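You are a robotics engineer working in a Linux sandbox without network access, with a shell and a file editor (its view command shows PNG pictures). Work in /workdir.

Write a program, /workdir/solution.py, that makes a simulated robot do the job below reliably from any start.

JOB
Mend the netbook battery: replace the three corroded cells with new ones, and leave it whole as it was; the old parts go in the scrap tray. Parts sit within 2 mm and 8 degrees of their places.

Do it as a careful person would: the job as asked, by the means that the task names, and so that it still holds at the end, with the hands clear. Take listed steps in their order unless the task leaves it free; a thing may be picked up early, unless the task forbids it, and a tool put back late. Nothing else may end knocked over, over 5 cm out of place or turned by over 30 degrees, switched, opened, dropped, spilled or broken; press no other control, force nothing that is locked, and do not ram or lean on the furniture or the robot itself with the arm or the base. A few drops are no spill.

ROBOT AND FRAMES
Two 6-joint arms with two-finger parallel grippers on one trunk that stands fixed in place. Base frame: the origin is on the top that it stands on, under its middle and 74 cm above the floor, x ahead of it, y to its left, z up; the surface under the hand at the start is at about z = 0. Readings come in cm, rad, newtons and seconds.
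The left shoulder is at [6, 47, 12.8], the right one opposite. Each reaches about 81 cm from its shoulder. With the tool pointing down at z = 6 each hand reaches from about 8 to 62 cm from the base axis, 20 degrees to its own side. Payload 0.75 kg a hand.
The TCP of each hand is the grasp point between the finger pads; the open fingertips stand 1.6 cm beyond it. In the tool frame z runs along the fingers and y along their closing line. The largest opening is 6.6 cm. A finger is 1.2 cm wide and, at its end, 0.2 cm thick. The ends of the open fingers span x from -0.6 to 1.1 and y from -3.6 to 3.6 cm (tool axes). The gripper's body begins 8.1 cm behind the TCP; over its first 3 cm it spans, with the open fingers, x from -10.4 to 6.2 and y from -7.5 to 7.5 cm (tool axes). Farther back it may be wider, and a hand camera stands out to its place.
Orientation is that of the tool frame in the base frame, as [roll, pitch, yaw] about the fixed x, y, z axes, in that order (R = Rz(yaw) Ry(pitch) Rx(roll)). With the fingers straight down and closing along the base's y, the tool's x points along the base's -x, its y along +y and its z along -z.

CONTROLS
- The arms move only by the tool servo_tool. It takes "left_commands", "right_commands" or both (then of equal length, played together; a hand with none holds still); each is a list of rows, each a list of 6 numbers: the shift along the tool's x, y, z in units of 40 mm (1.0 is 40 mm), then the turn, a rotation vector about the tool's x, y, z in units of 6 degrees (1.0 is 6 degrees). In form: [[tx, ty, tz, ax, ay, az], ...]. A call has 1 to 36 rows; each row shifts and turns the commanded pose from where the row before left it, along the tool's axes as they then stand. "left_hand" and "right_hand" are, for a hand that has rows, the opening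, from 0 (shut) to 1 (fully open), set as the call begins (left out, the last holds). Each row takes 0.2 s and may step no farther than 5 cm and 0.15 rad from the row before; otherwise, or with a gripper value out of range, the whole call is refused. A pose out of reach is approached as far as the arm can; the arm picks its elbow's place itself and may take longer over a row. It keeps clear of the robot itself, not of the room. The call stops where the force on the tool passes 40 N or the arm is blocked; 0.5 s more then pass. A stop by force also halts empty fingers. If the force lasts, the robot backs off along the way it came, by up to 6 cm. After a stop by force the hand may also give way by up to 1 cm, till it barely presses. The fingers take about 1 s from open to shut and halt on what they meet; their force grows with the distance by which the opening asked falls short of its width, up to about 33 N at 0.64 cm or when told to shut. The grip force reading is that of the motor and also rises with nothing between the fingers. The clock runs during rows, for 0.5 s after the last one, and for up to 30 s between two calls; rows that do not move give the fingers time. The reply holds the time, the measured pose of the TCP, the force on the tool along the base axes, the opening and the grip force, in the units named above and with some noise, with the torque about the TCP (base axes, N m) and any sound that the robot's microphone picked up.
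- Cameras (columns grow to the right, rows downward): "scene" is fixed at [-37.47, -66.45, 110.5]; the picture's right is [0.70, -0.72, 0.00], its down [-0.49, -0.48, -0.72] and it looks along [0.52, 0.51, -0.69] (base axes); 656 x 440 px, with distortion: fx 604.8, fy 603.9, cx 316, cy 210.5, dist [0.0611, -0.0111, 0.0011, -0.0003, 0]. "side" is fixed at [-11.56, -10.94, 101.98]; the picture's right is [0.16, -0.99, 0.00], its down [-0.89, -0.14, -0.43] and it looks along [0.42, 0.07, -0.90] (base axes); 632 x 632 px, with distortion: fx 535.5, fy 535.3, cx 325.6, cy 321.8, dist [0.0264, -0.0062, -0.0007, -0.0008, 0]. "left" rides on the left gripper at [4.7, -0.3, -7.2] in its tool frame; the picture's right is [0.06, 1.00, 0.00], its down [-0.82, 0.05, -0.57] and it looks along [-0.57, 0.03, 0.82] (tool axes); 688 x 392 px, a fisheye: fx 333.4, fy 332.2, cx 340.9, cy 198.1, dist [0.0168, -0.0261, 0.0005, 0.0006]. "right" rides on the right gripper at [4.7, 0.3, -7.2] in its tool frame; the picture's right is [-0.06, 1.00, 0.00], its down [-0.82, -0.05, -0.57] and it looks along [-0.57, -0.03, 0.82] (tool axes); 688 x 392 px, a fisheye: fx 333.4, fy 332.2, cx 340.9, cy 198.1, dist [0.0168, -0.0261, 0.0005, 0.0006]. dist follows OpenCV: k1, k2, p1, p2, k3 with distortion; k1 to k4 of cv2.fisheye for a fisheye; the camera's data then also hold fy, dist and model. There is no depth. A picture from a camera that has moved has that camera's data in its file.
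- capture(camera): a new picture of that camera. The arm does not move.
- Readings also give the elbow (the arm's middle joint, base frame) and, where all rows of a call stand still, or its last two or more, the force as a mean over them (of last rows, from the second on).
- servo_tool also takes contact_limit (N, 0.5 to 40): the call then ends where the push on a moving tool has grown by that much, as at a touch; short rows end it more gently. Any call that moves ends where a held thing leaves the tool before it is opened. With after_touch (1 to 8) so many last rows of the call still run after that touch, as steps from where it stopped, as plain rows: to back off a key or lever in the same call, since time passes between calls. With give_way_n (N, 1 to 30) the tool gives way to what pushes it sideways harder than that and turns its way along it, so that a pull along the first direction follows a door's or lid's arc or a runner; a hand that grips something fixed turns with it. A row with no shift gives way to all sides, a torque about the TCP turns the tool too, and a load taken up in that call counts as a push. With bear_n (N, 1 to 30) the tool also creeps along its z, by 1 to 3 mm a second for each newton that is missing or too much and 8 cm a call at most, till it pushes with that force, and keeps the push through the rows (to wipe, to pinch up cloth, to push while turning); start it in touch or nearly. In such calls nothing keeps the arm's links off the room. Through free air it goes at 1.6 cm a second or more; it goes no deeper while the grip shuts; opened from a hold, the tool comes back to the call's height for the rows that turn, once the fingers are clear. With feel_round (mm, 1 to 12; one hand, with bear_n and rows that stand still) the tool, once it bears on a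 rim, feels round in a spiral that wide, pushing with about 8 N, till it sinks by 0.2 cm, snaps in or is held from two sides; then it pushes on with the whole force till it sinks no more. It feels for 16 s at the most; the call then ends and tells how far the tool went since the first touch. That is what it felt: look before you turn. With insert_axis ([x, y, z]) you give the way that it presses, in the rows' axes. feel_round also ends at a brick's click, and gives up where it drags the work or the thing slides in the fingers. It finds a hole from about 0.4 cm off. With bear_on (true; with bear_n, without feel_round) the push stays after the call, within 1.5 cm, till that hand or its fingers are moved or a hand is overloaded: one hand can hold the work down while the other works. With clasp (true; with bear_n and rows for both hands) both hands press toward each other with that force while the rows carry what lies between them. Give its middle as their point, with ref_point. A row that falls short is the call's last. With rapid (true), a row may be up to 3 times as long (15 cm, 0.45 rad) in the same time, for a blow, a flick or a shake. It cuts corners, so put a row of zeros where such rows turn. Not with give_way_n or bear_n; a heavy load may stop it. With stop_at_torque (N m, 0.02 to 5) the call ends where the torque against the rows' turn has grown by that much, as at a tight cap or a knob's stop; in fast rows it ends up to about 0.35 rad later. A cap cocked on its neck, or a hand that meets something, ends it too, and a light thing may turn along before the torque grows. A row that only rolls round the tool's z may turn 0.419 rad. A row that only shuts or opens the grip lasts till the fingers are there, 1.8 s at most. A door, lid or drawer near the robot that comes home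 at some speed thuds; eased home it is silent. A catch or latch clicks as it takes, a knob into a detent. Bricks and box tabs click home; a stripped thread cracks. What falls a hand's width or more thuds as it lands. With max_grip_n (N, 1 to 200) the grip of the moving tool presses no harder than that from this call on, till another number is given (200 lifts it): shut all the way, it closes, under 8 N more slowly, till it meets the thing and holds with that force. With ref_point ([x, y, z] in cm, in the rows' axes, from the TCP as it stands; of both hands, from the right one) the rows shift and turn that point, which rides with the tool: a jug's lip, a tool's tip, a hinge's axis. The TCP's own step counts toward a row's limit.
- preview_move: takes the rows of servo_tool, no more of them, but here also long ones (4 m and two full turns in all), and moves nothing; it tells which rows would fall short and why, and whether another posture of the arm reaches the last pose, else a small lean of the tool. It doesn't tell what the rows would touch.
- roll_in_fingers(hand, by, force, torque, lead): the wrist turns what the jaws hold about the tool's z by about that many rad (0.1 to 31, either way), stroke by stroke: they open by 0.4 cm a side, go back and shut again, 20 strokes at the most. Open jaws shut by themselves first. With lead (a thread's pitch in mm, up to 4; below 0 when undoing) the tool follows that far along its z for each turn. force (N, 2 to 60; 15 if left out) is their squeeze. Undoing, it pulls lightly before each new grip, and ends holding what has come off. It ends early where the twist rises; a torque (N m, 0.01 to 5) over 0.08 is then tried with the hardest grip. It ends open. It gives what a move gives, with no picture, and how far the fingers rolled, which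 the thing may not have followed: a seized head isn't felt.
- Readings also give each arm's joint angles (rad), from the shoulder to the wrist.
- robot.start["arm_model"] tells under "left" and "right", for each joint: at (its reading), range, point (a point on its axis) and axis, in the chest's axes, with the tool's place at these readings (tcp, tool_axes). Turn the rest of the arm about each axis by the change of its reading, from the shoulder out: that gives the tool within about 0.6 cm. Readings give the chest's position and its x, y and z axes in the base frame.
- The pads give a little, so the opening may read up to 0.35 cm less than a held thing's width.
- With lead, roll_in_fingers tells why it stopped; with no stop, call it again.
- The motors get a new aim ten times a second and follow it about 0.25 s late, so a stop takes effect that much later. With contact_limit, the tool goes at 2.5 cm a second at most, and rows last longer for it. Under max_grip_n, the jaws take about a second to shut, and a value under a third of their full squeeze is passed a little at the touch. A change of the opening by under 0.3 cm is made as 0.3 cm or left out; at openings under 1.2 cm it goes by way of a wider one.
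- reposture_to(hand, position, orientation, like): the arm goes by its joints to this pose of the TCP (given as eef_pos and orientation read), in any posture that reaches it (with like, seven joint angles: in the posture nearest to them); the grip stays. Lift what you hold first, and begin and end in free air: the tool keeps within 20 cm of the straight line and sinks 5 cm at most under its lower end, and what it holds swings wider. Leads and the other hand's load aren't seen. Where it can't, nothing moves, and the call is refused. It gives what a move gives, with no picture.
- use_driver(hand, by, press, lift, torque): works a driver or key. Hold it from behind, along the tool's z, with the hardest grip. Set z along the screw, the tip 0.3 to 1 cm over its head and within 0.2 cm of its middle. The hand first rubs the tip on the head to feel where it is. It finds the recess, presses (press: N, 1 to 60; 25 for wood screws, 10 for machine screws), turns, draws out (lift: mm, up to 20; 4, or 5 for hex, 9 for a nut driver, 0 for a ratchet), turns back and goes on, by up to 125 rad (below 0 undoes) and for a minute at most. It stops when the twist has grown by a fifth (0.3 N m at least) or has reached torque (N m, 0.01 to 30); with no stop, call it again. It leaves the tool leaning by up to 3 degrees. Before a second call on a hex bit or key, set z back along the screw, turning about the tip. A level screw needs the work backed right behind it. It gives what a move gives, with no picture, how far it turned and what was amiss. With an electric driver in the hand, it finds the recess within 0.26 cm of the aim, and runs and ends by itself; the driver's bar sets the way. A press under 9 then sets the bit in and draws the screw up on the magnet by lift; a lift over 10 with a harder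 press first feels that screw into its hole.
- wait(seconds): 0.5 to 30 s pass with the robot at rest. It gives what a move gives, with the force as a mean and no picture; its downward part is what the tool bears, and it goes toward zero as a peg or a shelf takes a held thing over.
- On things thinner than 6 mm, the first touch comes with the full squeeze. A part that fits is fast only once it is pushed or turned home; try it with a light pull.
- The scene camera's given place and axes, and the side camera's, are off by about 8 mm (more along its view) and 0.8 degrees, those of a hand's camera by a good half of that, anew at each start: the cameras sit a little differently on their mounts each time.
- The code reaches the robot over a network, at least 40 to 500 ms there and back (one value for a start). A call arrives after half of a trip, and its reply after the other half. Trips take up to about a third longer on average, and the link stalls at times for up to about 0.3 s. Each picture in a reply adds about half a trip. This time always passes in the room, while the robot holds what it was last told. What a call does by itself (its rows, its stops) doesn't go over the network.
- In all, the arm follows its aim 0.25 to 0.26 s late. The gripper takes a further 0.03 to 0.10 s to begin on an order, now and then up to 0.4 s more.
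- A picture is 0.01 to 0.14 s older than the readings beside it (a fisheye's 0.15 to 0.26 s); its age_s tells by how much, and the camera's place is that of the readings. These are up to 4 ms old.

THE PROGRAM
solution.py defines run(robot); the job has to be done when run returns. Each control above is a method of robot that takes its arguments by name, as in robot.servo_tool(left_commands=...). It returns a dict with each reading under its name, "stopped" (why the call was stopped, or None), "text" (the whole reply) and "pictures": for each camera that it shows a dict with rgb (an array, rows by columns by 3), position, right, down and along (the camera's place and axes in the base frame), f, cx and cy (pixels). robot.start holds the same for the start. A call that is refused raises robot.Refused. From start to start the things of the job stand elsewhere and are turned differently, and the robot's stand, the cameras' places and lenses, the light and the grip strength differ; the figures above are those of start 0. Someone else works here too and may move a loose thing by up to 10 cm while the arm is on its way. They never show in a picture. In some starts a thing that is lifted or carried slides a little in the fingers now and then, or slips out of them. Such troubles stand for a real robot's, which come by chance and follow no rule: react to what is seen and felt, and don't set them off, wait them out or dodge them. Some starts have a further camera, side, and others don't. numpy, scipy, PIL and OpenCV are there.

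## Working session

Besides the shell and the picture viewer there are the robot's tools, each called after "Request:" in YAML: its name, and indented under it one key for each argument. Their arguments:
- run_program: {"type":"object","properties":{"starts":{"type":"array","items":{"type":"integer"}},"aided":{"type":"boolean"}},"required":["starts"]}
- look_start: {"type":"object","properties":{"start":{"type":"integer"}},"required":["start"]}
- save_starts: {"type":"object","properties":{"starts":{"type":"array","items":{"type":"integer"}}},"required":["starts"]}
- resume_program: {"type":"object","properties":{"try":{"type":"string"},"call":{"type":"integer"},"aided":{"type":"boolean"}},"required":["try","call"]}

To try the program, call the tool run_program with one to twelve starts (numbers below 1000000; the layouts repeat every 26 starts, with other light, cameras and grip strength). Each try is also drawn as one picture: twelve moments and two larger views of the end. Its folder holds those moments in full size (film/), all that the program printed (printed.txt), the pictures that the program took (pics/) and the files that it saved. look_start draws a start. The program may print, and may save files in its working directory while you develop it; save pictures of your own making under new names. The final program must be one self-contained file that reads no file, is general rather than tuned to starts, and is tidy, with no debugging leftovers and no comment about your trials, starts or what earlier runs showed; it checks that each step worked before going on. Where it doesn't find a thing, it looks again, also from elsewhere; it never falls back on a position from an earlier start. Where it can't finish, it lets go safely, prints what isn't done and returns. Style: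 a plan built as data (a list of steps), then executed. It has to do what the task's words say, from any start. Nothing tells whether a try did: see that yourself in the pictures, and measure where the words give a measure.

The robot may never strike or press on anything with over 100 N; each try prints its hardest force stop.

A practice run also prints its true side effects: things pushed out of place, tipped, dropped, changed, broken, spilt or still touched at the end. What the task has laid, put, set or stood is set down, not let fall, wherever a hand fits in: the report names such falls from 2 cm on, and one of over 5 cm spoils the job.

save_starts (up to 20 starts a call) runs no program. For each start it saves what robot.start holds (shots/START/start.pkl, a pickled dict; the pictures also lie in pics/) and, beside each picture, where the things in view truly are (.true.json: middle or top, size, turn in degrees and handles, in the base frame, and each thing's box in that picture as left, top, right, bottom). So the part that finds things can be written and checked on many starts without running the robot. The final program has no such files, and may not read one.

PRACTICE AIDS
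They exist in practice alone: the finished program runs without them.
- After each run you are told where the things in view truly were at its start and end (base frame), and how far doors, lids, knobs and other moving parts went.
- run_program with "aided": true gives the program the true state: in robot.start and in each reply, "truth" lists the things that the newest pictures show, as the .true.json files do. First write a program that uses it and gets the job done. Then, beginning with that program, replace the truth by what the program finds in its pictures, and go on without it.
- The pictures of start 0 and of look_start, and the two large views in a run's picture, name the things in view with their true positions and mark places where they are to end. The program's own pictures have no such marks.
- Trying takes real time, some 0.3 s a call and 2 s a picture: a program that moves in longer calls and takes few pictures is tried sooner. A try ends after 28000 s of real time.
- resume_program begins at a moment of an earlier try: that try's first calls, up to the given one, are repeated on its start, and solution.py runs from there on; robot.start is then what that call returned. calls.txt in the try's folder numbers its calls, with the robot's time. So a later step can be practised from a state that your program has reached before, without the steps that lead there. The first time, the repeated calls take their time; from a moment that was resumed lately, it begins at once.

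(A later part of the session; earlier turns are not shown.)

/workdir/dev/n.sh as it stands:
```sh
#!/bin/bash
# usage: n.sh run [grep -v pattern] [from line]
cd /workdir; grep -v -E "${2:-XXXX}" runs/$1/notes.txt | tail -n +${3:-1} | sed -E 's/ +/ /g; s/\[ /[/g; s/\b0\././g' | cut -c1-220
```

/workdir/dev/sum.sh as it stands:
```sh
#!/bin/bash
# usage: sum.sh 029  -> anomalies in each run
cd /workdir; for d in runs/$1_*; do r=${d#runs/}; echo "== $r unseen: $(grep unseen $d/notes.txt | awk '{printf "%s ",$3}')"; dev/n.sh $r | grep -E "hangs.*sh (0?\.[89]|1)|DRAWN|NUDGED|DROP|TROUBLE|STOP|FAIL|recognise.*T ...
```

Request:
run_program:
  starts: [100001,100012,200023,300034,400045,500056,600067,700078,800089,900090,950101,999112]

```text
start 100001: the program ran to its end; ended at 579 s after 349 calls; force stops 0; side effects: none; picture: runs/075_start100001/film.png
truly, at the start (base frame, cm): green cell middle [37.9, 22.6, 0.9], turned -83.0 degrees; green cell middle [24.4, 5.8, 0.9], turned 118.0 degrees; green cell middle [10.1, 23.6, 0.9], turned 30.0 degrees; battery lid middle [30.6, 18.0, 2.2], turned -90.0 degrees; scrap tray top [29.7, -7.5, 0.4], turned -59.0 degrees; scrap tray middle [29.7, -7.5, 1.2], turned -59.0 degrees; battery case middle [30.6, 18.0, 1.4], turned -90.0 degrees; cell rest middle [32.6, 41.5, 0.7], turned -90.0 degrees; battery leaflet middle [59.8, 8.8, 13.3], turned -89.0 degrees
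truly, at the end (base frame, cm): green cell middle [30.5, 17.9, 1.2], turned -89.0 degrees; green cell middle [30.6, 11.0, 1.2], turned -89.0 degrees; green cell middle [30.5, 24.8, 1.2], turned -89.0 degrees; battery lid middle [30.6, 17.9, 2.2], turned -89.0 degrees; corroded cell middle [30.3, -7.3, 1.3], turned -59.0 degrees; corroded cell middle [33.0, -5.9, 1.3], turned -58.0 degrees; corroded cell middle [26.4, -9.6, 1.3], turned -59.0 degrees; scrap tray top [29.8, -7.5, 0.4], turned -59.0 degrees; battery case middle [30.6, 17.9, 1.4], turned -89.0 degrees; cell rest middle [32.6, 41.5, 0.7], turned -90.0 degrees; scrap tray middle [29.8, -7.5, 1.2], turned -59.0 degrees; battery leaflet middle [59.8, 8.8, 13.3], turned -89.0 degrees
The battery is mended.

start 100012: the program ran to its end; ended at 560 s after 356 calls; force stops 0; side effects: none; picture: runs/075_start100012/film.png
truly, at the start (base frame, cm): green cell middle [33.4, 24.2, 0.9], turned 54.0 degrees; green cell middle [4.5, 27.1, 0.9], turned -2.0 degrees; green cell middle [40.5, 44.1, 0.9], turned -45.0 degrees; battery lid middle [25.6, 18.0, 2.2], turned -90.0 degrees; scrap tray top [28.0, -10.9, 0.4], turned -116.0 degrees; scrap tray middle [28.0, -10.9, 1.2], turned -116.0 degrees; battery case middle [25.6, 18.0, 1.4], turned -90.0 degrees; cell rest middle [27.6, 41.5, 0.7], turned -90.0 degrees; battery leaflet middle [56.5, 18.0, 13.3], turned -90.0 degrees
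truly, at the end (base frame, cm): green cell middle [26.3, 10.4, 1.2], turned -90.0 degrees; green cell middle [26.4, 17.4, 1.2], turned -90.0 degrees; green cell middle [26.3, 24.2, 1.1], turned -90.0 degrees; battery lid middle [26.3, 17.3, 2.2], turned -90.0 degrees; corroded cell middle [31.1, -13.2, 1.3], turned -125.0 degrees; corroded cell middle [28.8, -11.6, 1.3], turned -116.0 degrees; corroded cell middle [25.3, -9.9, 1.3], turned -116.0 degrees; scrap tray top [28.1, -11.0, 0.4], turned -116.0 degrees; cell rest middle [27.6, 41.5, 0.7], turned -90.0 degrees; battery case middle [26.3, 17.3, 1.4], turned -90.0 degrees; scrap tray middle [28.1, -11.0, 1.2], turned -116.0 degrees; battery leaflet middle [56.5, 18.0, 13.3], turned -90.0 degrees
The battery is mended.

start 200023: the program ran to its end; ended at 629 s after 391 calls; force stops 1, the hardest at 40 N; side effects: pack case was pushed out of place; picture: runs/075_start200023/film.png
truly, at the start (base frame, cm): green cell middle [37.9, 22.6, 0.9], turned -83.0 degrees; green cell middle [24.4, 5.8, 0.9], turned 118.0 degrees; green cell middle [10.1, 23.6, 0.9], turned 30.0 degrees; battery lid middle [30.6, 18.0, 2.2], turned -90.0 degrees; scrap tray top [29.7, -7.5, 0.4], turned -59.0 degrees; cell rest middle [32.6, 41.5, 0.7], turned -90.0 degrees; battery case middle [30.6, 18.0, 1.4], turned -90.0 degrees
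truly, at the end (base frame, cm): green cell middle [23.6, 23.9, 1.2], turned -94.0 degrees; green cell middle [23.1, 17.0, 1.2], turned -94.0 degrees; green cell middle [24.1, 30.7, 1.1], turned -94.0 degrees; battery lid middle [23.6, 23.9, 2.2], turned -94.0 degrees; corroded cell middle [30.5, -7.7, 1.3], turned -60.0 degrees; corroded cell middle [27.3, -9.2, 1.3], turned -59.0 degrees; corroded cell middle [32.2, -5.0, 1.3], turned -49.0 degrees; scrap tray top [29.7, -7.5, 0.4], turned -59.0 degrees; battery case middle [23.6, 23.9, 1.4], turned -94.0 degrees; cell rest middle [32.9, 41.5, 0.7], turned -89.0 degrees; scrap tray middle [29.7, -7.5, 1.2], turned -59.0 degrees; battery leaflet middle [59.8, 8.8, 13.3], turned -89.0 degrees
take the lid off: the arm was stopped on its way
The battery is mended.

start 300034: the program ran to its end; ended at 476 s after 356 calls; force stops 0; side effects: none; picture: runs/075_start300034/film.png
truly, at the start (base frame, cm): green cell middle [43.4, 28.4, 0.9], turned 112.0 degrees; green cell middle [23.8, 32.4, 0.9], turned 176.0 degrees; green cell middle [22.6, 17.0, 0.9], turned 109.0 degrees; battery lid middle [35.6, 18.0, 2.2], turned -90.0 degrees; scrap tray top [40.3, -10.3, 0.4], turned -129.0 degrees; cell rest middle [37.6, 41.5, 0.7], turned -90.0 degrees; battery case middle [35.6, 18.0, 1.4], turned -90.0 degrees; scrap tray middle [40.3, -10.3, 1.2], turned -129.0 degrees; battery leaflet middle [65.7, 20.6, 13.3], turned -90.0 degrees
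truly, at the end (base frame, cm): green cell middle [35.5, 17.8, 1.2], turned -89.0 degrees; green cell middle [35.4, 24.7, 1.2], turned -89.0 degrees; green cell middle [35.7, 10.9, 1.2], turned -89.0 degrees; battery lid middle [35.5, 17.8, 2.2], turned -89.0 degrees; corroded cell middle [41.3, -11.7, 1.3], turned -137.0 degrees; corroded cell middle [43.4, -12.9, 1.3], turned -127.0 degrees; corroded cell middle [38.0, -8.6, 1.3], turned -129.0 degrees; scrap tray top [40.2, -10.2, 0.4], turned -129.0 degrees; battery case middle [35.5, 17.8, 1.4], turned -89.0 degrees; cell rest middle [37.6, 41.5, 0.7], turned -90.0 degrees; scrap tray middle [40.2, -10.2, 1.2], turned -129.0 degrees; battery leaflet middle [65.7, 20.6, 13.3], turned -90.0 degrees
The battery is mended.

start 400045: the program ran to its end; ended at 496 s after 321 calls; force stops 0; side effects: none; picture: runs/075_start400045/film.png
truly, at the start (base frame, cm): green cell middle [37.9, 21.8, 0.9], turned 91.0 degrees; green cell middle [34.0, 53.6, 0.9], turned -45.0 degrees; green cell middle [21.2, 45.8, 0.9], turned -92.0 degrees; battery lid middle [30.6, 18.0, 2.2], turned -90.0 degrees; scrap tray top [31.3, -7.5, 0.4], turned -73.0 degrees; cell rest middle [32.6, 41.5, 0.7], turned -90.0 degrees; battery case middle [30.6, 18.0, 1.4], turned -90.0 degrees
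truly, at the end (base frame, cm): green cell middle [30.4, 11.2, 1.2], turned -89.0 degrees; green cell middle [30.3, 25.0, 1.2], turned -89.0 degrees; green cell middle [30.4, 18.1, 1.2], turned -89.0 degrees; battery lid middle [30.4, 18.2, 2.2], turned -89.0 degrees; corroded cell middle [31.9, -7.6, 1.3], turned -73.0 degrees; corroded cell middle [28.2, -8.1, 1.3], turned -84.0 degrees; corroded cell middle [34.9, -6.6, 1.3], turned -74.0 degrees; scrap tray top [31.3, -7.5, 0.4], turned -73.0 degrees; cell rest middle [32.6, 41.5, 0.7], turned -90.0 degrees; battery case middle [30.4, 18.2, 1.4], turned -89.0 degrees; scrap tray middle [31.3, -7.5, 1.2], turned -73.0 degrees; battery leaflet middle [58.2, 9.2, 13.3], turned -95.0 degrees
The battery is mended.

start 500056: the program ran to its end; ended at 510 s after 328 calls; force stops 0; side effects: none; picture: runs/075_start500056/film.png
truly, at the start (base frame, cm): green cell middle [38.3, 26.4, 0.9], turned -163.0 degrees; green cell middle [15.1, 23.7, 0.9], turned -20.0 degrees; green cell middle [39.9, 15.3, 0.9], turned 143.0 degrees; battery lid middle [30.6, 18.0, 2.2], turned -90.0 degrees; scrap tray top [34.4, -10.7, 0.4], turned -67.0 degrees; scrap tray middle [34.4, -10.7, 1.2], turned -67.0 degrees; battery case middle [30.6, 18.0, 1.4], turned -90.0 degrees; cell rest middle [32.6, 41.5, 0.7], turned -90.0 degrees; battery leaflet middle [58.1, 30.8, 13.3], turned -81.0 degrees
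truly, at the end (base frame, cm): green cell middle [31.0, 17.9, 1.2], turned -91.0 degrees; green cell middle [31.2, 24.8, 1.1], turned -91.0 degrees; green cell middle [30.9, 10.9, 1.2], turned -91.0 degrees; battery lid middle [31.1, 17.8, 2.2], turned -91.0 degrees; corroded cell middle [34.5, -11.1, 1.3], turned -67.0 degrees; corroded cell middle [30.9, -12.5, 1.3], turned -67.0 degrees; corroded cell middle [37.8, -9.6, 1.3], turned -67.0 degrees; scrap tray top [34.6, -10.9, 0.4], turned -67.0 degrees; battery case middle [31.1, 17.8, 1.4], turned -91.0 degrees; cell rest middle [32.6, 41.5, 0.7], turned -90.0 degrees; scrap tray middle [34.6, -10.9, 1.2], turned -67.0 degrees; battery leaflet middle [58.1, 30.8, 13.3], turned -81.0 degrees
The battery is mended.

start 600067: the program ran to its end; ended at 694 s after 385 calls; force stops 0; side effects: none; picture: runs/075_start600067/film.png
truly, at the start (base frame, cm): green cell middle [22.1, 45.5, 0.9], turned 42.0 degrees; green cell middle [21.8, 29.6, 0.9], turned -31.0 degrees; green cell middle [50.0, 34.1, 0.9], turned -162.0 degrees; battery lid middle [30.6, 18.0, 2.2], turned -90.0 degrees; scrap tray top [21.9, -6.6, 0.4], turned -101.0 degrees; cell rest middle [32.6, 41.5, 0.7], turned -90.0 degrees; battery case middle [30.6, 18.0, 1.4], turned -90.0 degrees; battery leaflet middle [56.0, 6.8, 13.3], turned -104.0 degrees
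truly, at the end (base frame, cm): green cell middle [31.4, 24.6, 1.2], turned -90.0 degrees; green cell middle [31.3, 10.8, 1.2], turned -91.0 degrees; green cell middle [31.4, 17.7, 1.1], turned -90.0 degrees; battery lid middle [31.3, 17.7, 2.2], turned -90.0 degrees; corroded cell middle [21.9, -6.8, 1.3], turned -100.0 degrees; corroded cell middle [25.3, -7.4, 1.3], turned -101.0 degrees; corroded cell middle [18.4, -6.1, 1.3], turned 79.0 degrees; scrap tray top [21.9, -6.6, 0.4], turned -101.0 degrees; cell rest middle [32.6, 41.5, 0.7], turned -90.0 degrees; battery case middle [31.3, 17.7, 1.4], turned -90.0 degrees; scrap tray middle [21.9, -6.6, 1.2], turned -101.0 degrees; battery leaflet middle [56.0, 6.8, 13.3], turned -104.0 degrees
take the lid off: the fingers do not get down beside the lid
The battery is mended.

start 700078: the program ran to its end; ended at 631 s after 374 calls; force stops 0; side effects: none; picture: runs/075_start700078/film.png
truly, at the start (base frame, cm): green cell middle [37.5, 20.9, 0.9], turned -126.0 degrees; green cell middle [18.3, 18.5, 0.9], turned -30.0 degrees; green cell middle [22.1, 26.7, 0.9], turned 52.0 degrees; battery lid middle [30.6, 18.0, 2.2], turned -90.0 degrees; scrap tray top [21.7, -6.1, 0.4], turned -67.0 degrees; cell rest middle [32.6, 41.5, 0.7], turned -90.0 degrees; battery case middle [30.6, 18.0, 1.4], turned -90.0 degrees; battery leaflet middle [53.7, 9.4, 13.3], turned -95.0 degrees
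truly, at the end (base frame, cm): green cell middle [30.8, 11.1, 1.2], turned -89.0 degrees; green cell middle [30.6, 25.0, 1.2], turned -89.0 degrees; green cell middle [30.7, 18.1, 1.2], turned -89.0 degrees; battery lid middle [30.7, 18.1, 2.2], turned -89.0 degrees; corroded cell middle [21.7, -6.4, 1.3], turned -66.0 degrees; corroded cell middle [24.7, -5.0, 1.3], turned -66.0 degrees; corroded cell middle [19.1, -7.5, 1.3], turned -67.0 degrees; scrap tray top [21.8, -6.1, 0.4], turned -67.0 degrees; cell rest middle [32.6, 41.5, 0.7], turned -90.0 degrees; battery case middle [30.7, 18.1, 1.4], turned -89.0 degrees; scrap tray middle [21.8, -6.1, 1.2], turned -67.0 degrees; battery leaflet middle [53.7, 9.4, 13.3], turned -95.0 degrees
put the lid on: the lid slipped out of the fingers
The battery is mended.

start 800089: the program ran to its end; ended at 600 s after 377 calls; force stops 0; side effects: none; picture: runs/075_start800089/film.png
truly, at the start (base frame, cm): green cell middle [46.4, 22.9, 0.9], turned -168.0 degrees; green cell middle [19.9, 31.9, 0.9], turned 137.0 degrees; green cell middle [44.7, 35.2, 0.9], turned -39.0 degrees; battery lid middle [35.6, 28.0, 2.2], turned -90.0 degrees; scrap tray top [34.7, 0.5, 0.4], turned -76.0 degrees; battery case middle [35.6, 28.0, 1.4], turned -90.0 degrees; cell rest middle [37.6, 51.5, 0.7], turned -90.0 degrees; battery leaflet middle [63.9, 15.2, 13.3], turned -88.0 degrees
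truly, at the end (base frame, cm): green cell middle [35.6, 20.6, 1.2], turned -89.0 degrees; green cell middle [35.4, 34.4, 1.2], turned -89.0 degrees; green cell middle [35.4, 27.5, 1.2], turned -89.0 degrees; battery lid middle [35.4, 27.5, 2.2], turned -89.0 degrees; corroded cell middle [34.8, 0.2, 1.3], turned -77.0 degrees; corroded cell middle [37.7, 1.1, 1.3], turned -76.0 degrees; corroded cell middle [31.8, -0.3, 1.3], turned -77.0 degrees; scrap tray top [34.7, 0.5, 0.4], turned -76.0 degrees; battery case middle [35.4, 27.5, 1.4], turned -89.0 degrees; cell rest middle [37.6, 51.5, 0.7], turned -90.0 degrees; scrap tray middle [34.7, 0.5, 1.2], turned -76.0 degrees; battery leaflet middle [63.9, 15.2, 13.3], turned -88.0 degrees
lay new cell 1 in, red end to plus: the new cell is not where it was
The battery is mended.

start 900090: the program ran to its end; ended at 557 s after 365 calls; force stops 0; side effects: none; picture: runs/075_start900090/film.png
truly, at the start (base frame, cm): green cell middle [45.6, 36.5, 0.9], turned -81.0 degrees; green cell middle [20.6, 41.4, 0.9], turned -119.0 degrees; green cell middle [39.6, 12.2, 0.9], turned -90.0 degrees; battery lid middle [30.6, 18.0, 2.2], turned -90.0 degrees; scrap tray top [24.6, -7.5, 0.4], turned -114.0 degrees; scrap tray middle [24.6, -7.5, 1.2], turned -114.0 degrees; battery case middle [30.6, 18.0, 1.4], turned -90.0 degrees; cell rest middle [32.6, 41.5, 0.7], turned -90.0 degrees; battery leaflet middle [58.0, 9.4, 13.3], turned -81.0 degrees
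truly, at the end (base frame, cm): green cell middle [30.8, 17.1, 1.2], turned -89.0 degrees; green cell middle [30.6, 23.9, 1.2], turned -89.0 degrees; green cell middle [30.8, 10.1, 1.2], turned -89.0 degrees; battery lid middle [30.7, 17.0, 2.2], turned -89.0 degrees; corroded cell middle [24.5, -7.5, 1.3], turned -113.0 degrees; corroded cell middle [27.5, -9.1, 1.3], turned -114.0 degrees; corroded cell middle [22.3, -6.4, 1.3], turned -114.0 degrees; scrap tray top [24.8, -7.9, 0.4], turned -113.0 degrees; cell rest middle [32.6, 41.5, 0.7], turned -90.0 degrees; battery case middle [30.7, 17.0, 1.4], turned -89.0 degrees; scrap tray middle [24.8, -7.9, 1.2], turned -113.0 degrees; battery leaflet middle [58.0, 9.4, 13.3], turned -81.0 degrees
lay new cell 2 in, red end to plus: the new cell is not where it was
The battery is mended.

start 950101: the program ran to its end; ended at 641 s after 338 calls; force stops 0; side effects: none; picture: runs/075_start950101/film.png
truly, at the start (base frame, cm): green cell middle [37.9, 21.8, 0.9], turned 91.0 degrees; green cell middle [34.0, 53.6, 0.9], turned -45.0 degrees; green cell middle [21.2, 45.8, 0.9], turned -92.0 degrees; battery lid middle [30.6, 18.0, 2.2], turned -90.0 degrees; scrap tray top [31.3, -7.5, 0.4], turned -73.0 degrees; cell rest middle [32.6, 41.5, 0.7], turned -90.0 degrees; battery case middle [30.6, 18.0, 1.4], turned -90.0 degrees; battery leaflet middle [58.2, 9.2, 13.3], turned -95.0 degrees
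truly, at the end (base frame, cm): green cell middle [31.0, 11.1, 1.2], turned -88.0 degrees; green cell middle [30.5, 24.9, 1.2], turned -88.0 degrees; green cell middle [30.8, 17.9, 1.2], turned -88.0 degrees; battery lid middle [30.8, 17.9, 2.2], turned -88.0 degrees; corroded cell middle [32.2, -7.5, 1.3], turned -73.0 degrees; corroded cell middle [27.8, -7.9, 1.3], turned -84.0 degrees; corroded cell middle [35.1, -6.6, 1.3], turned -73.0 degrees; scrap tray top [31.3, -7.5, 0.4], turned -73.0 degrees; cell rest middle [32.6, 41.5, 0.7], turned -90.0 degrees; battery case middle [30.8, 17.9, 1.4], turned -88.0 degrees; scrap tray middle [31.3, -7.5, 1.2], turned -73.0 degrees; battery leaflet middle [58.2, 9.2, 13.3], turned -95.0 degrees
The battery is mended.

start 999112: the program ran to its end; ended at 549 s after 375 calls; force stops 0; side effects: none; picture: runs/075_start999112/film.png
truly, at the start (base frame, cm): green cell middle [49.5, 22.7, 0.9], turned -99.0 degrees; green cell middle [46.9, 33.1, 0.9], turned 164.0 degrees; green cell middle [42.6, 49.9, 0.9], turned -22.0 degrees; battery lid middle [35.6, 18.0, 2.2], turned -90.0 degrees; scrap tray top [41.3, -8.9, 0.4], turned -96.0 degrees; cell rest middle [37.6, 41.5, 0.7], turned -90.0 degrees; battery case middle [35.6, 18.0, 1.4], turned -90.0 degrees; scrap tray middle [41.3, -8.9, 1.2], turned -96.0 degrees
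truly, at the end (base frame, cm): green cell middle [36.5, 10.9, 1.2], turned -88.0 degrees; green cell middle [36.2, 17.8, 1.2], turned -88.0 degrees; green cell middle [36.1, 24.7, 1.2], turned -88.0 degrees; battery lid middle [36.2, 17.8, 2.2], turned -88.0 degrees; corroded cell middle [45.8, -10.1, 1.3], turned -94.0 degrees; corroded cell middle [43.3, -8.8, 1.3], turned -97.0 degrees; corroded cell middle [38.7, -9.2, 1.3], turned -96.0 degrees; scrap tray top [41.6, -9.4, 0.4], turned -96.0 degrees; cell rest middle [37.6, 41.5, 0.7], turned -90.0 degrees; battery case middle [36.2, 17.8, 1.4], turned -88.0 degrees; scrap tray middle [41.6, -9.4, 1.2], turned -96.0 degrees; battery leaflet middle [65.0, 15.8, 13.3], turned -96.0 degrees
The battery is mended.
```

```bash
cd /workdir; dev/sum.sh 075 | cut -c1-120
```

```text
== 075_start100001 unseen: -0.04 -0.07 -0.12 -0.09 
== 075_start100012 unseen: -0.01 -0.09 -0.21 -0.24 
== 075_start200023 unseen: 0.01 -0.03 0.01 0.01 
[69] STOP left stopped in row 9 (left hand): the force on the tool passed its limit at 40 N (the readings are from after
[70] TROUBLE the arm was stopped on its way ['take_lid_off:1621', 'park:1430', 'new:1887', 'lower:1400', 'go:1139']
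[77] lower False (21.00 26.00 .00 y-91.5) [.89 .05 .84 5.46]
[89] refit case FAIL (30.81 18.38 .00 y-89.4) sh .00 iv 1.00 n 0
[91] recognise case True (24.33 24.55 -.01 y-93.7)
== 075_start300034 unseen: 0.02 -0.02 -0.14 -0.12 
[25] recognise new cell True (43.30 29.09 .88 y111.8)
[303] refit lid FAIL (45.96 10.95 -.00 y-88.5) sh .00 iv .84 n 38
[305] recognise lid True (42.88 17.15 -.07 y-88.6)
== 075_start400045 unseen: -0.10 -0.12 -0.10 -0.08 
== 075_start500056 unseen: -0.05 -0.14 -0.06 -0.11 
== 075_start600067 unseen: -0.05 -0.02 -0.01 -0.05 
[46] TROUBLE the fingers do not get down beside the lid ['take_lid_off:1613', 'close_on:1345']
[265] lower False (30.73 17.96 1.19 y-89.4) [.16 .32 .17 .78]
== 075_start700078 unseen: -0.04 -0.12 -0.19 -0.14 
[324] STOP left stopped in row 11 (left hand): the held thing left the tool; the commanded pose is now the measured one 
[324] TROUBLE the lid slipped out of the fingers ['put_lid_on:1769', 'seat:1447', 'watch:1282', 'travel:1170', 'go:1135'
[328] recognise lid True (11.34 11.92 -.15 y-13.4)
== 075_start800089 unseen: 0.05 0.07 0.05 0.10 
[177] refit new cell FAIL (46.03 22.23 .79 y-168.2) sh .00 iv 1.00 n 0
[177] TROUBLE the new cell is not where it was ['fit_cell:1739', 'take:1386', 'close_on:1332']
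[184] refit new cell FAIL (46.03 22.23 .79 y-168.2) sh .00 iv 1.00 n 0
[187] recognise new cell True (41.66 15.92 .88 y-92.8)
[309] lower False (35.00 26.99 2.13 y-89.5) [.1 .24 .64 .63]
== 075_start900090 unseen: 0.02 0.02 -0.12 -0.08 
[210] refit new cell FAIL (45.54 36.14 .87 y-81.8) sh .00 iv 1.00 n 0
[210] TROUBLE the new cell is not where it was ['fit_cell:1739', 'take:1386', 'close_on:1332']
[215] refit new cell FAIL (45.54 36.14 .87 y-81.8) sh .00 iv 1.00 n 0
[219] recognise new cell True (41.42 27.26 .86 y-132.2)
== 075_start950101 unseen: 0.01 -0.11 -0.01 -0.02 
== 075_start999112 unseen: 0.03 0.05 -0.03 0.03 
[104] refit scrap tray FAIL (41.26 -9.20 -.00 y83.7) sh .00 iv .42 n 53
[104] refit scrap tray FAIL (41.26 -9.20 -.00 y83.7) sh .00 iv .42 n 53
[124] recognise scrap tray True (41.71 -9.80 -.00 y83.1)
[168] recognise scrap tray True (41.66 -9.79 -.00 y83.3)
[267] refit new cell FAIL (43.34 49.75 .88 y-22.6) sh .00 iv 1.00 n 11
[269] recognise new cell True (49.89 46.13 .86 y-22.6)
```

```bash
cd /workdir; ls runs | tail -15; cat runs/075_start200023/notes.txt | head -120
```

```text
074_start306
074_start307
074_start308
075_start100001
075_start100012
075_start200023
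075_start300034
075_start400045
075_start500056
075_start600067
075_start700078
075_start800089
075_start900090
075_start950101
075_start999112
[0] STEP look over the table t 0
[15]   camera left [0.61 0.77 0.8  0.86 0.98 0.98 0.98] [ 0.41 -0.03 -0.21  0.11  0.45 -0.03]
[23]   calibrate left 9 (30.81 18.35 0.00 y-89.4 p0.0) chi 0.55
[23] STEP take the lid off t 36
[25]   refit battery OK (30.81 18.39 0.01 y-89.4 p0.0) sh 1.00 iv 1.00 n 339 sd [0.02 0.02 0.02] d [-0.04  0.01  0.01  0.05  0.08  0.03]
[35]   camera right [0.98 0.81 0.5  0.98] [-0.02 -0.17  0.96 -0.32  0.34 -0.05]
[35]   calibrate right 4 (30.74 18.38 0.01 y-89.7 p0.0) chi 0.44
[39]    settle r z 1.36 [ 0.16  0.19  0.17 -0.17]
[41]    push r -14.0 tip [30.98  6.68  1.  ] [-1.8 -3.  17.7]  True
[43]   refit battery OK (30.83 18.38 0.01 y-89.3 p0.0) sh 1.00 iv 0.54 n 155 sd [0.03 0.02 0.04] d [ 0.01  0.02  0.01  0.   -0.05  0.08]
[45]    settle l z 3.86 [-0.11  0.   -0.08 -0.11]
[46]   refit battery OK (30.81 18.38 0.00 y-89.4 p0.0) sh 1.00 iv 0.50 n 164 sd [0.01 0.02 0.03] d [ 0.01 -0.02 -0.    0.   -0.21 -0.04]
[47]    settle l z 3.65 [-0.08 -0.02 -0.04  0.14]
[49]    grip (0,) 3.49
[50]    push l 3.5 tip [30.93  8.49  1.59] [0.2 2.1 5.9]  True
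[51]    push r -3.0 tip [31.01  6.72  1.01] [-1.1 -1.2 21.8]  True
[52]    push l 3.5 tip [30.94  8.48  1.58] [3.1 1.3 5.7]  True
[53]    push r -3.0 tip [31.03  6.7   1.01] [ 0.   0.9 22.6]  True
[54]    push l 3.5 tip [30.94  8.47  1.61] [-6.3  6.9 -5.8]  True
[55]    push r -3.0 tip [31.04  6.68  1.01] [ 4.2  7.5 28.2]  True
[56]    push l 3.5 tip [30.95  8.45  1.62] [ 1.6  0.9 -6.7]  True
[57]    push l 3.5 tip [30.96  8.43  1.62] [ -3.3   7.3 -11.7]  True
[58]    push l 3.5 tip [30.96  8.42  1.62] [ -6.4  10.  -17.1]  True
[59]    push l 3.5 tip [31.15  8.29  1.85] [-2.5  3.7 -0.7] heard: pop True
[64]   hold lid w 3.49 sh 0.69 iv 0.35 n 83 sd [0.04 0.03 0.09] d [-0.01  0.01  0.05 -0.06 -0.29 -0.03]
[67]   hold lid w 3.49 sh 0.68 iv 0.42 n 89 sd [0.01 0.03 0.07] d [ 0.01 -0.01 -0.08  0.01 -0.52  0.14]
[69]    STOP left stopped in row 9 (left hand): the force on the tool passed its limit at 40 N (the readings are from after the stop); the commanded pose is now the measured one []
[70] TROUBLE the arm was stopped on its way ['take_lid_off:1621', 'park:1430', 'new:1887', 'lower:1400', 'go:1139']
[70] RECOVER
[73]   hold lid w 3.60 sh 0.25 iv 0.39 n 44 sd [0.01 0.05 0.33] d [ 0.21 -0.07  0.04  0.2  -6.71 -1.12]
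[76]   hold lid w 3.52 sh 0.68 iv 0.39 n 82 sd [0.01 0.03 0.07] d [-0.15 -0.26  0.24  1.18 -2.23  1.14]
[77]   lower False (21.00 26.00 0.00 y-91.5 p0.0) [0.89 0.05 0.84 5.46]
[80]   hold lid w 3.52 sh 1.00 iv 0.39 n 119 sd [0.01 0.03 0.05] d [-0.   -0.    0.01  0.24  0.03  0.25]
[83]   hold lid w 3.53 sh 0.96 iv 0.39 n 117 sd [0.01 0.03 0.05] d [-0.    0.01  0.01  0.21  0.04  0.05]
[83]   lower True (2.00 19.00 0.00 y-69.9 p0.0) [0.1  0.09 0.18 1.12]
[84]    grip (4.15,) 4.17
[86]   refit lid OK (2.05 18.88 0.04 y-70.8 p0.0) sh 1.00 iv 0.70 n 215 sd [0.01 0.02 0.04] d [ 0.02 -0.08  0.04  0.01 -0.08 -1.02]
[86] STEP take the lid off t 151
[86] STEP lift the board out t 151
[89]   refit case FAIL (30.81 18.38 0.00 y-89.4 p0.0) sh 0.00 iv 1.00 n 0 sd [0.5  0.5  0.12] d [ 0. -0.  0. -0. -0.  0.]
[91]   recognise case True (24.33 24.55 -0.01 y-93.7 p0.0)
[93]   refit case OK (24.35 24.55 0.06 y-93.7 p0.0) sh 0.98 iv 1.00 n 199 sd [0.02 0.01 0.04] d [-0.    0.02  0.06  0.01 -0.02  0.02]
[95]   refit case OK (24.35 24.51 0.09 y-93.7 p0.0) sh 0.96 iv 0.63 n 108 sd [0.09 0.01 0.05] d [ 0.03  0.    0.09  0.01 -0.    0.  ]
[98]    settle l z 3.62 [-0.07  0.09 -0.06 -0.15]
[99]   refit case OK (24.34 24.51 0.10 y-93.6 p0.0) sh 0.92 iv 0.50 n 83 sd [0.04 0.01 0.04] d [ 0.   -0.01  0.02 -0.   -0.03  0.03]
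[100]    settle l z 3.43 [ 0.01 -0.03  0.07 -0.05]
[102]    grip (0,) 1.29
[104]   hold board w 1.29 sh 0.94 iv 0.65 n 134 sd [0.01 0.01 0.03] d [-0.07  0.01  0.02  0.23  0.26 -0.08]
[106]   hold board w 1.29 sh 1.00 iv 0.65 n 138 sd [0.01 0.01 0.03] d [-0.01 -0.   -0.02  0.08  0.03  0.08]
[109]   hold board w 1.29 sh 1.00 iv 0.65 n 138 sd [0.01 0.01 0.03] d [-0.01  0.    0.   -0.01  1.14 -0.03]
[109]   lower True (39.00 8.00 0.00 y-93.5 p0.0) [ 0.08  0.05 -0.03  0.21]
[110]    grip (1.96,) 1.99
[112]   refit board OK (38.95 7.90 0.01 y-93.7 p0.0) sh 0.95 iv 0.86 n 179 sd [0.02 0.01 0.04] d [ 0.03 -0.01  0.01 -0.    0.08  0.01]
[112] STEP put corroded cell 1 in the scrap tray t 190
[114]   refit case OK (24.27 24.56 0.06 y-93.8 p0.0) sh 0.98 iv 1.00 n 197 sd [0.02 0.01 0.04] d [-0.04 -0.07  0.06  0.01 -0.01 -0.14]
[116]   refit case OK (24.26 24.57 0.07 y-93.7 p0.0) sh 0.94 iv 0.80 n 147 sd [0.02 0.01 0.04] d [-0.01 -0.01  0.07  0.01 -0.1   0.02]
[119]    settle l z 2.65 [ 0.02 -0.04 -0.    0.03]
[120]   refit case OK (24.25 24.57 0.10 y-93.7 p0.0) sh 0.96 iv 0.73 n 135 sd [0.01 0.01 0.03] d [-0.   -0.01  0.03 -0.   -0.04  0.01]
[121]    settle l z 2.48 [ 0.08 -0.07  0.05  0.05]
[123]    grip (2.05,) 2.05
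[125]    grip (0,) 1.69
[127]   hold corroded cell w 1.69 sh 0.69 iv 0.75 n 67 sd [0.02 0.01 0.04] d [-0.04  0.    0.27 -0.   -0.09  0.01]
[131]   hold corroded cell w 1.69 sh 0.81 iv 0.76 n 66 sd [0.02 0.01 0.04] d [-0.05  0.   -0.32 -0.   -1.35  0.08]
[131]   refit scrap tray FAIL (30.18 -7.15 -0.01 y121.7 p0.0) sh 1.00 iv 0.39 n 63 sd [0.5  0.01 0.02] d [-0.   -0.03 -0.14  0.07 -0.05 -0.07]
[131]   refit scrap tray OK (30.20 -7.13 -0.14 y121.6 p0.0) sh 1.00 iv 0.39 n 63 sd [0.04 0.01 0.02] d [-0.   -0.03 -0.13  0.08 -0.06 -0.06]
[135]    settle l z 3.01 [-0.14  0.06 -0.34 -0.  ]
[137]   hold corroded cell w 1.69 sh 0.83 iv 0.75 n 66 sd [0.03 0.01 0.05] d [ 0.01  0.02  0.02 -0.   -0.12  0.35]
[137]   lower True (32.66 -4.45 1.16 y-48.4 p0.0) [0.09 0.1  0.15 1.25]
[138]    grip (2.35,) 2.39
[142]   refit scrap tray OK (30.18 -7.18 -0.08 y121.7 p0.0) sh 1.00 iv 1.00 n 160 sd [0.01 0.01 0.03] d [-0.02  0.04 -0.08 -0.02  0.    0.03]
[142]   unseen 0.01
[142] STEP put corroded cell 2 in the scrap tray t 244
[144]   refit case OK (24.23 24.63 0.07 y-93.9 p0.0) sh 0.92 iv 1.00 n 194 sd [0.02 0.01 0.05] d [-0.05 -0.03  0.07 -0.   -0.05 -0.17]
[146]   refit case OK (24.23 24.53 0.14 y-93.9 p0.0) sh 0.98 iv 0.69 n 119 sd [0.07 0.01 0.05] d [ 0.1   0.01  0.14 -0.    0.02  0.03]
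[148]    settle l z 2.72 [-0.1   0.02 -0.03 -0.29]
[149]   refit case OK (24.20 24.53 0.12 y-93.9 p0.0) sh 0.98 iv 0.36 n 63 sd [0.04 0.01 0.04] d [-0.   -0.02 -0.02 -0.   -0.02 -0.03]
[150]    settle l z 2.50 [ 0.   -0.03  0.14  0.55]
[152]    grip (2.05,) 2.1
[154]    grip (0,) 1.69
[156]   hold corroded cell w 1.69 sh 0.89 iv 0.75 n 72 sd [0.01 0.01 0.04] d [-0.22  0.03  0.01  0.   -3.8  -0.6 ]
[160]   hold corroded cell w 1.69 sh 0.88 iv 0.75 n 72 sd [0.01 0.01 0.05] d [-0.01 -0.01 -0.08 -0.    1.15  0.15]
[160]   refit scrap tray OK (30.20 -7.10 -0.12 y121.7 p0.0) sh 1.00 iv 0.36 n 58 sd [0.03 0.01 0.03] d [ 0.05 -0.06 -0.12  0.05 -0.06  0.03]
[162]    settle l z 2.83 [-0.01 -0.02  0.08  0.04]
[164]   hold corroded cell w 1.69 sh 0.85 iv 0.72 n 68 sd [0.01 0.01 0.04] d [-0.   -0.02  0.04 -0.   -0.53  0.52]
[164]   lower True (27.65 -8.68 1.18 y-58.3 p0.0) [0.13 0.01 0.26 1.76]
[165]    grip (2.35,) 2.39
[169]   refit scrap tray OK (30.18 -7.21 -0.08 y121.7 p0.0) sh 1.00 iv 1.00 n 160 sd [0.01 0.01 0.03] d [-0.08  0.08 -0.08  0.02 -0.02 -0.04]
[169]   unseen -0.03
[169] STEP put corroded cell 3 in the scrap tray t 294
[171]   refit case OK (24.17 24.58 0.08 y-94.1 p0.0) sh 0.99 iv 1.00 n 199 sd [0.02 0.01 0.05] d [-0.05 -0.04  0.08  0.01 -0.05 -0.15]
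[173]   refit case OK (24.19 24.59 0.11 y-93.9 p0.0) sh 0.99 iv 0.51 n 91 sd [0.04 0.02 0.07] d [-0.01  0.02  0.11  0.    0.01  0.19]
[176]    settle l z 2.69 [ 0.17 -0.06  0.16  0.24]
[177]   refit case OK (24.17 24.57 0.13 y-93.9 p0.0) sh 0.80 iv 0.34 n 52 sd [0.03 0.02 0.05] d [ 0.02 -0.02  0.02  0.   -0.08 -0.08]
[178]    settle l z 2.51 [ 0.04  0.01  0.04 -0.02]
[180]    grip (2.05,) 2.1
[182]    grip (0,) 1.69
[184]   hold corroded cell w 1.69 sh 0.81 iv 0.75 n 70 sd [0.01 0.02 0.04] d [-0.15  0.02  0.04 -0.01 -3.96 -0.33]
[188]   hold corroded cell w 1.69 sh 0.93 iv 0.74 n 74 sd [0.01 0.01 0.04] d [-0.01 -0.02 -0.08  0.    0.89  0.26]
[188]   refit scrap tray OK (30.20 -7.13 -0.12 y121.7 p0.0) sh 0.98 iv 0.65 n 103 sd [0.01 0.01 0.01] d [ 0.06 -0.06 -0.12  0.02 -0.02  0.05]
[191]    settle l z 2.88 [ 0.07 -0.03  0.02  0.41]
[193]   hold corroded cell w 1.69 sh 0.80 iv 0.74 n 69 sd [0.01 0.01 0.04] d [ 0.01  0.01  0.03 -0.   -0.92 -0.15]
[193]   lower True (30.89 -7.29 1.18 y-58.3 p0.0) [0.14 0.04 0.34 1.97]
[194]    grip (2.35,) 2.39
[198]   refit scrap tray OK (30.17 -7.18 -0.08 y121.7 p0.0) sh 1.00 iv 1.00 n 160 sd [0.01 0.01 0.03] d [-0.03  0.05 -0.08  0.01 -0.02 -0.07]
[198]   unseen 0.01
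[198] STEP read the pole marks t 348
[200]   refit case OK (24.09 24.59 0.13 y-93.6 p0.0) sh 1.00 iv 0.72 n 128 sd [0.03 0.01 0.06] d [-0.01 -0.08  0.13  0.   -0.03  0.3 ]
[202]   refit case OK (24.08 24.55 0.13 y-93.7 p0.0) sh 1.00 iv 0.68 n 119 sd [0.07 0.01 0.06] d [ 0.04 -0.01  0.13  0.    0.02 -0.02]
[204]   refit case OK (24.11 24.56 0.12 y-93.7 p0.0) sh 1.00 iv 0.50 n 89 sd [0.04 0.02 0.07] d [-0.01  0.03  0.12  0.01  0.05 -0.  ]
[204] STEP lay new cell 1 in, red end to plus t 355
[206]   refit case OK (24.09 24.60 0.08 y-93.7 p0.0) sh 1.00 iv 1.00 n 296 sd [0.02 0.01 0.03] d [-0.04 -0.03  0.08 -0.    0.   -0.03]
[208]   refit new cell OK (24.80 6.02 0.77 y118.8 p0.0) sh 0.92 iv 1.00 n 101 sd [0.02 0.01 0.06] d [ 0.02 -0.05 -0.13  0.   -0.08  0.09]
[210]    settle l z 2.17 [-0.06 -0.07  0.07 -0.03]
[211]   refit new cell OK (24.81 6.00 0.82 y118.7 p0.0) sh 0.83 iv 1.00 n 98 sd [0.02 0.01 0.03] d [-0.02  0.    0.05  0.   -0.12 -0.11]
[212]    settle l z 2.02 [ 0.04 -0.07 -0.07 -0.02]
[214]    grip (0,) 1.69
[216]   hold new cell w 1.69 sh 0.81 iv 0.75 n 71 sd [0.02 0.01 0.04] d [ 0.02  0.01  0.1  -0.   -1.2   0.2 ]
[218]   hold new cell w 1.69 sh 0.89 iv 0.75 n 74 sd [0.01 0.01 0.03] d [ 0.01  0.   -0.01 -0.   -0.34 -0.06]
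[218]   refit case OK (24.13 24.61 0.08 y-93.7 p0.0) sh 0.99 iv 0.46 n 135 sd [0.01 0.01 0.04] d [-0.    0.05  0.08  0.    0.04 -0.06]
[220]    settle l z 3.85 [ 0.02 -0.    0.01  0.25]
```

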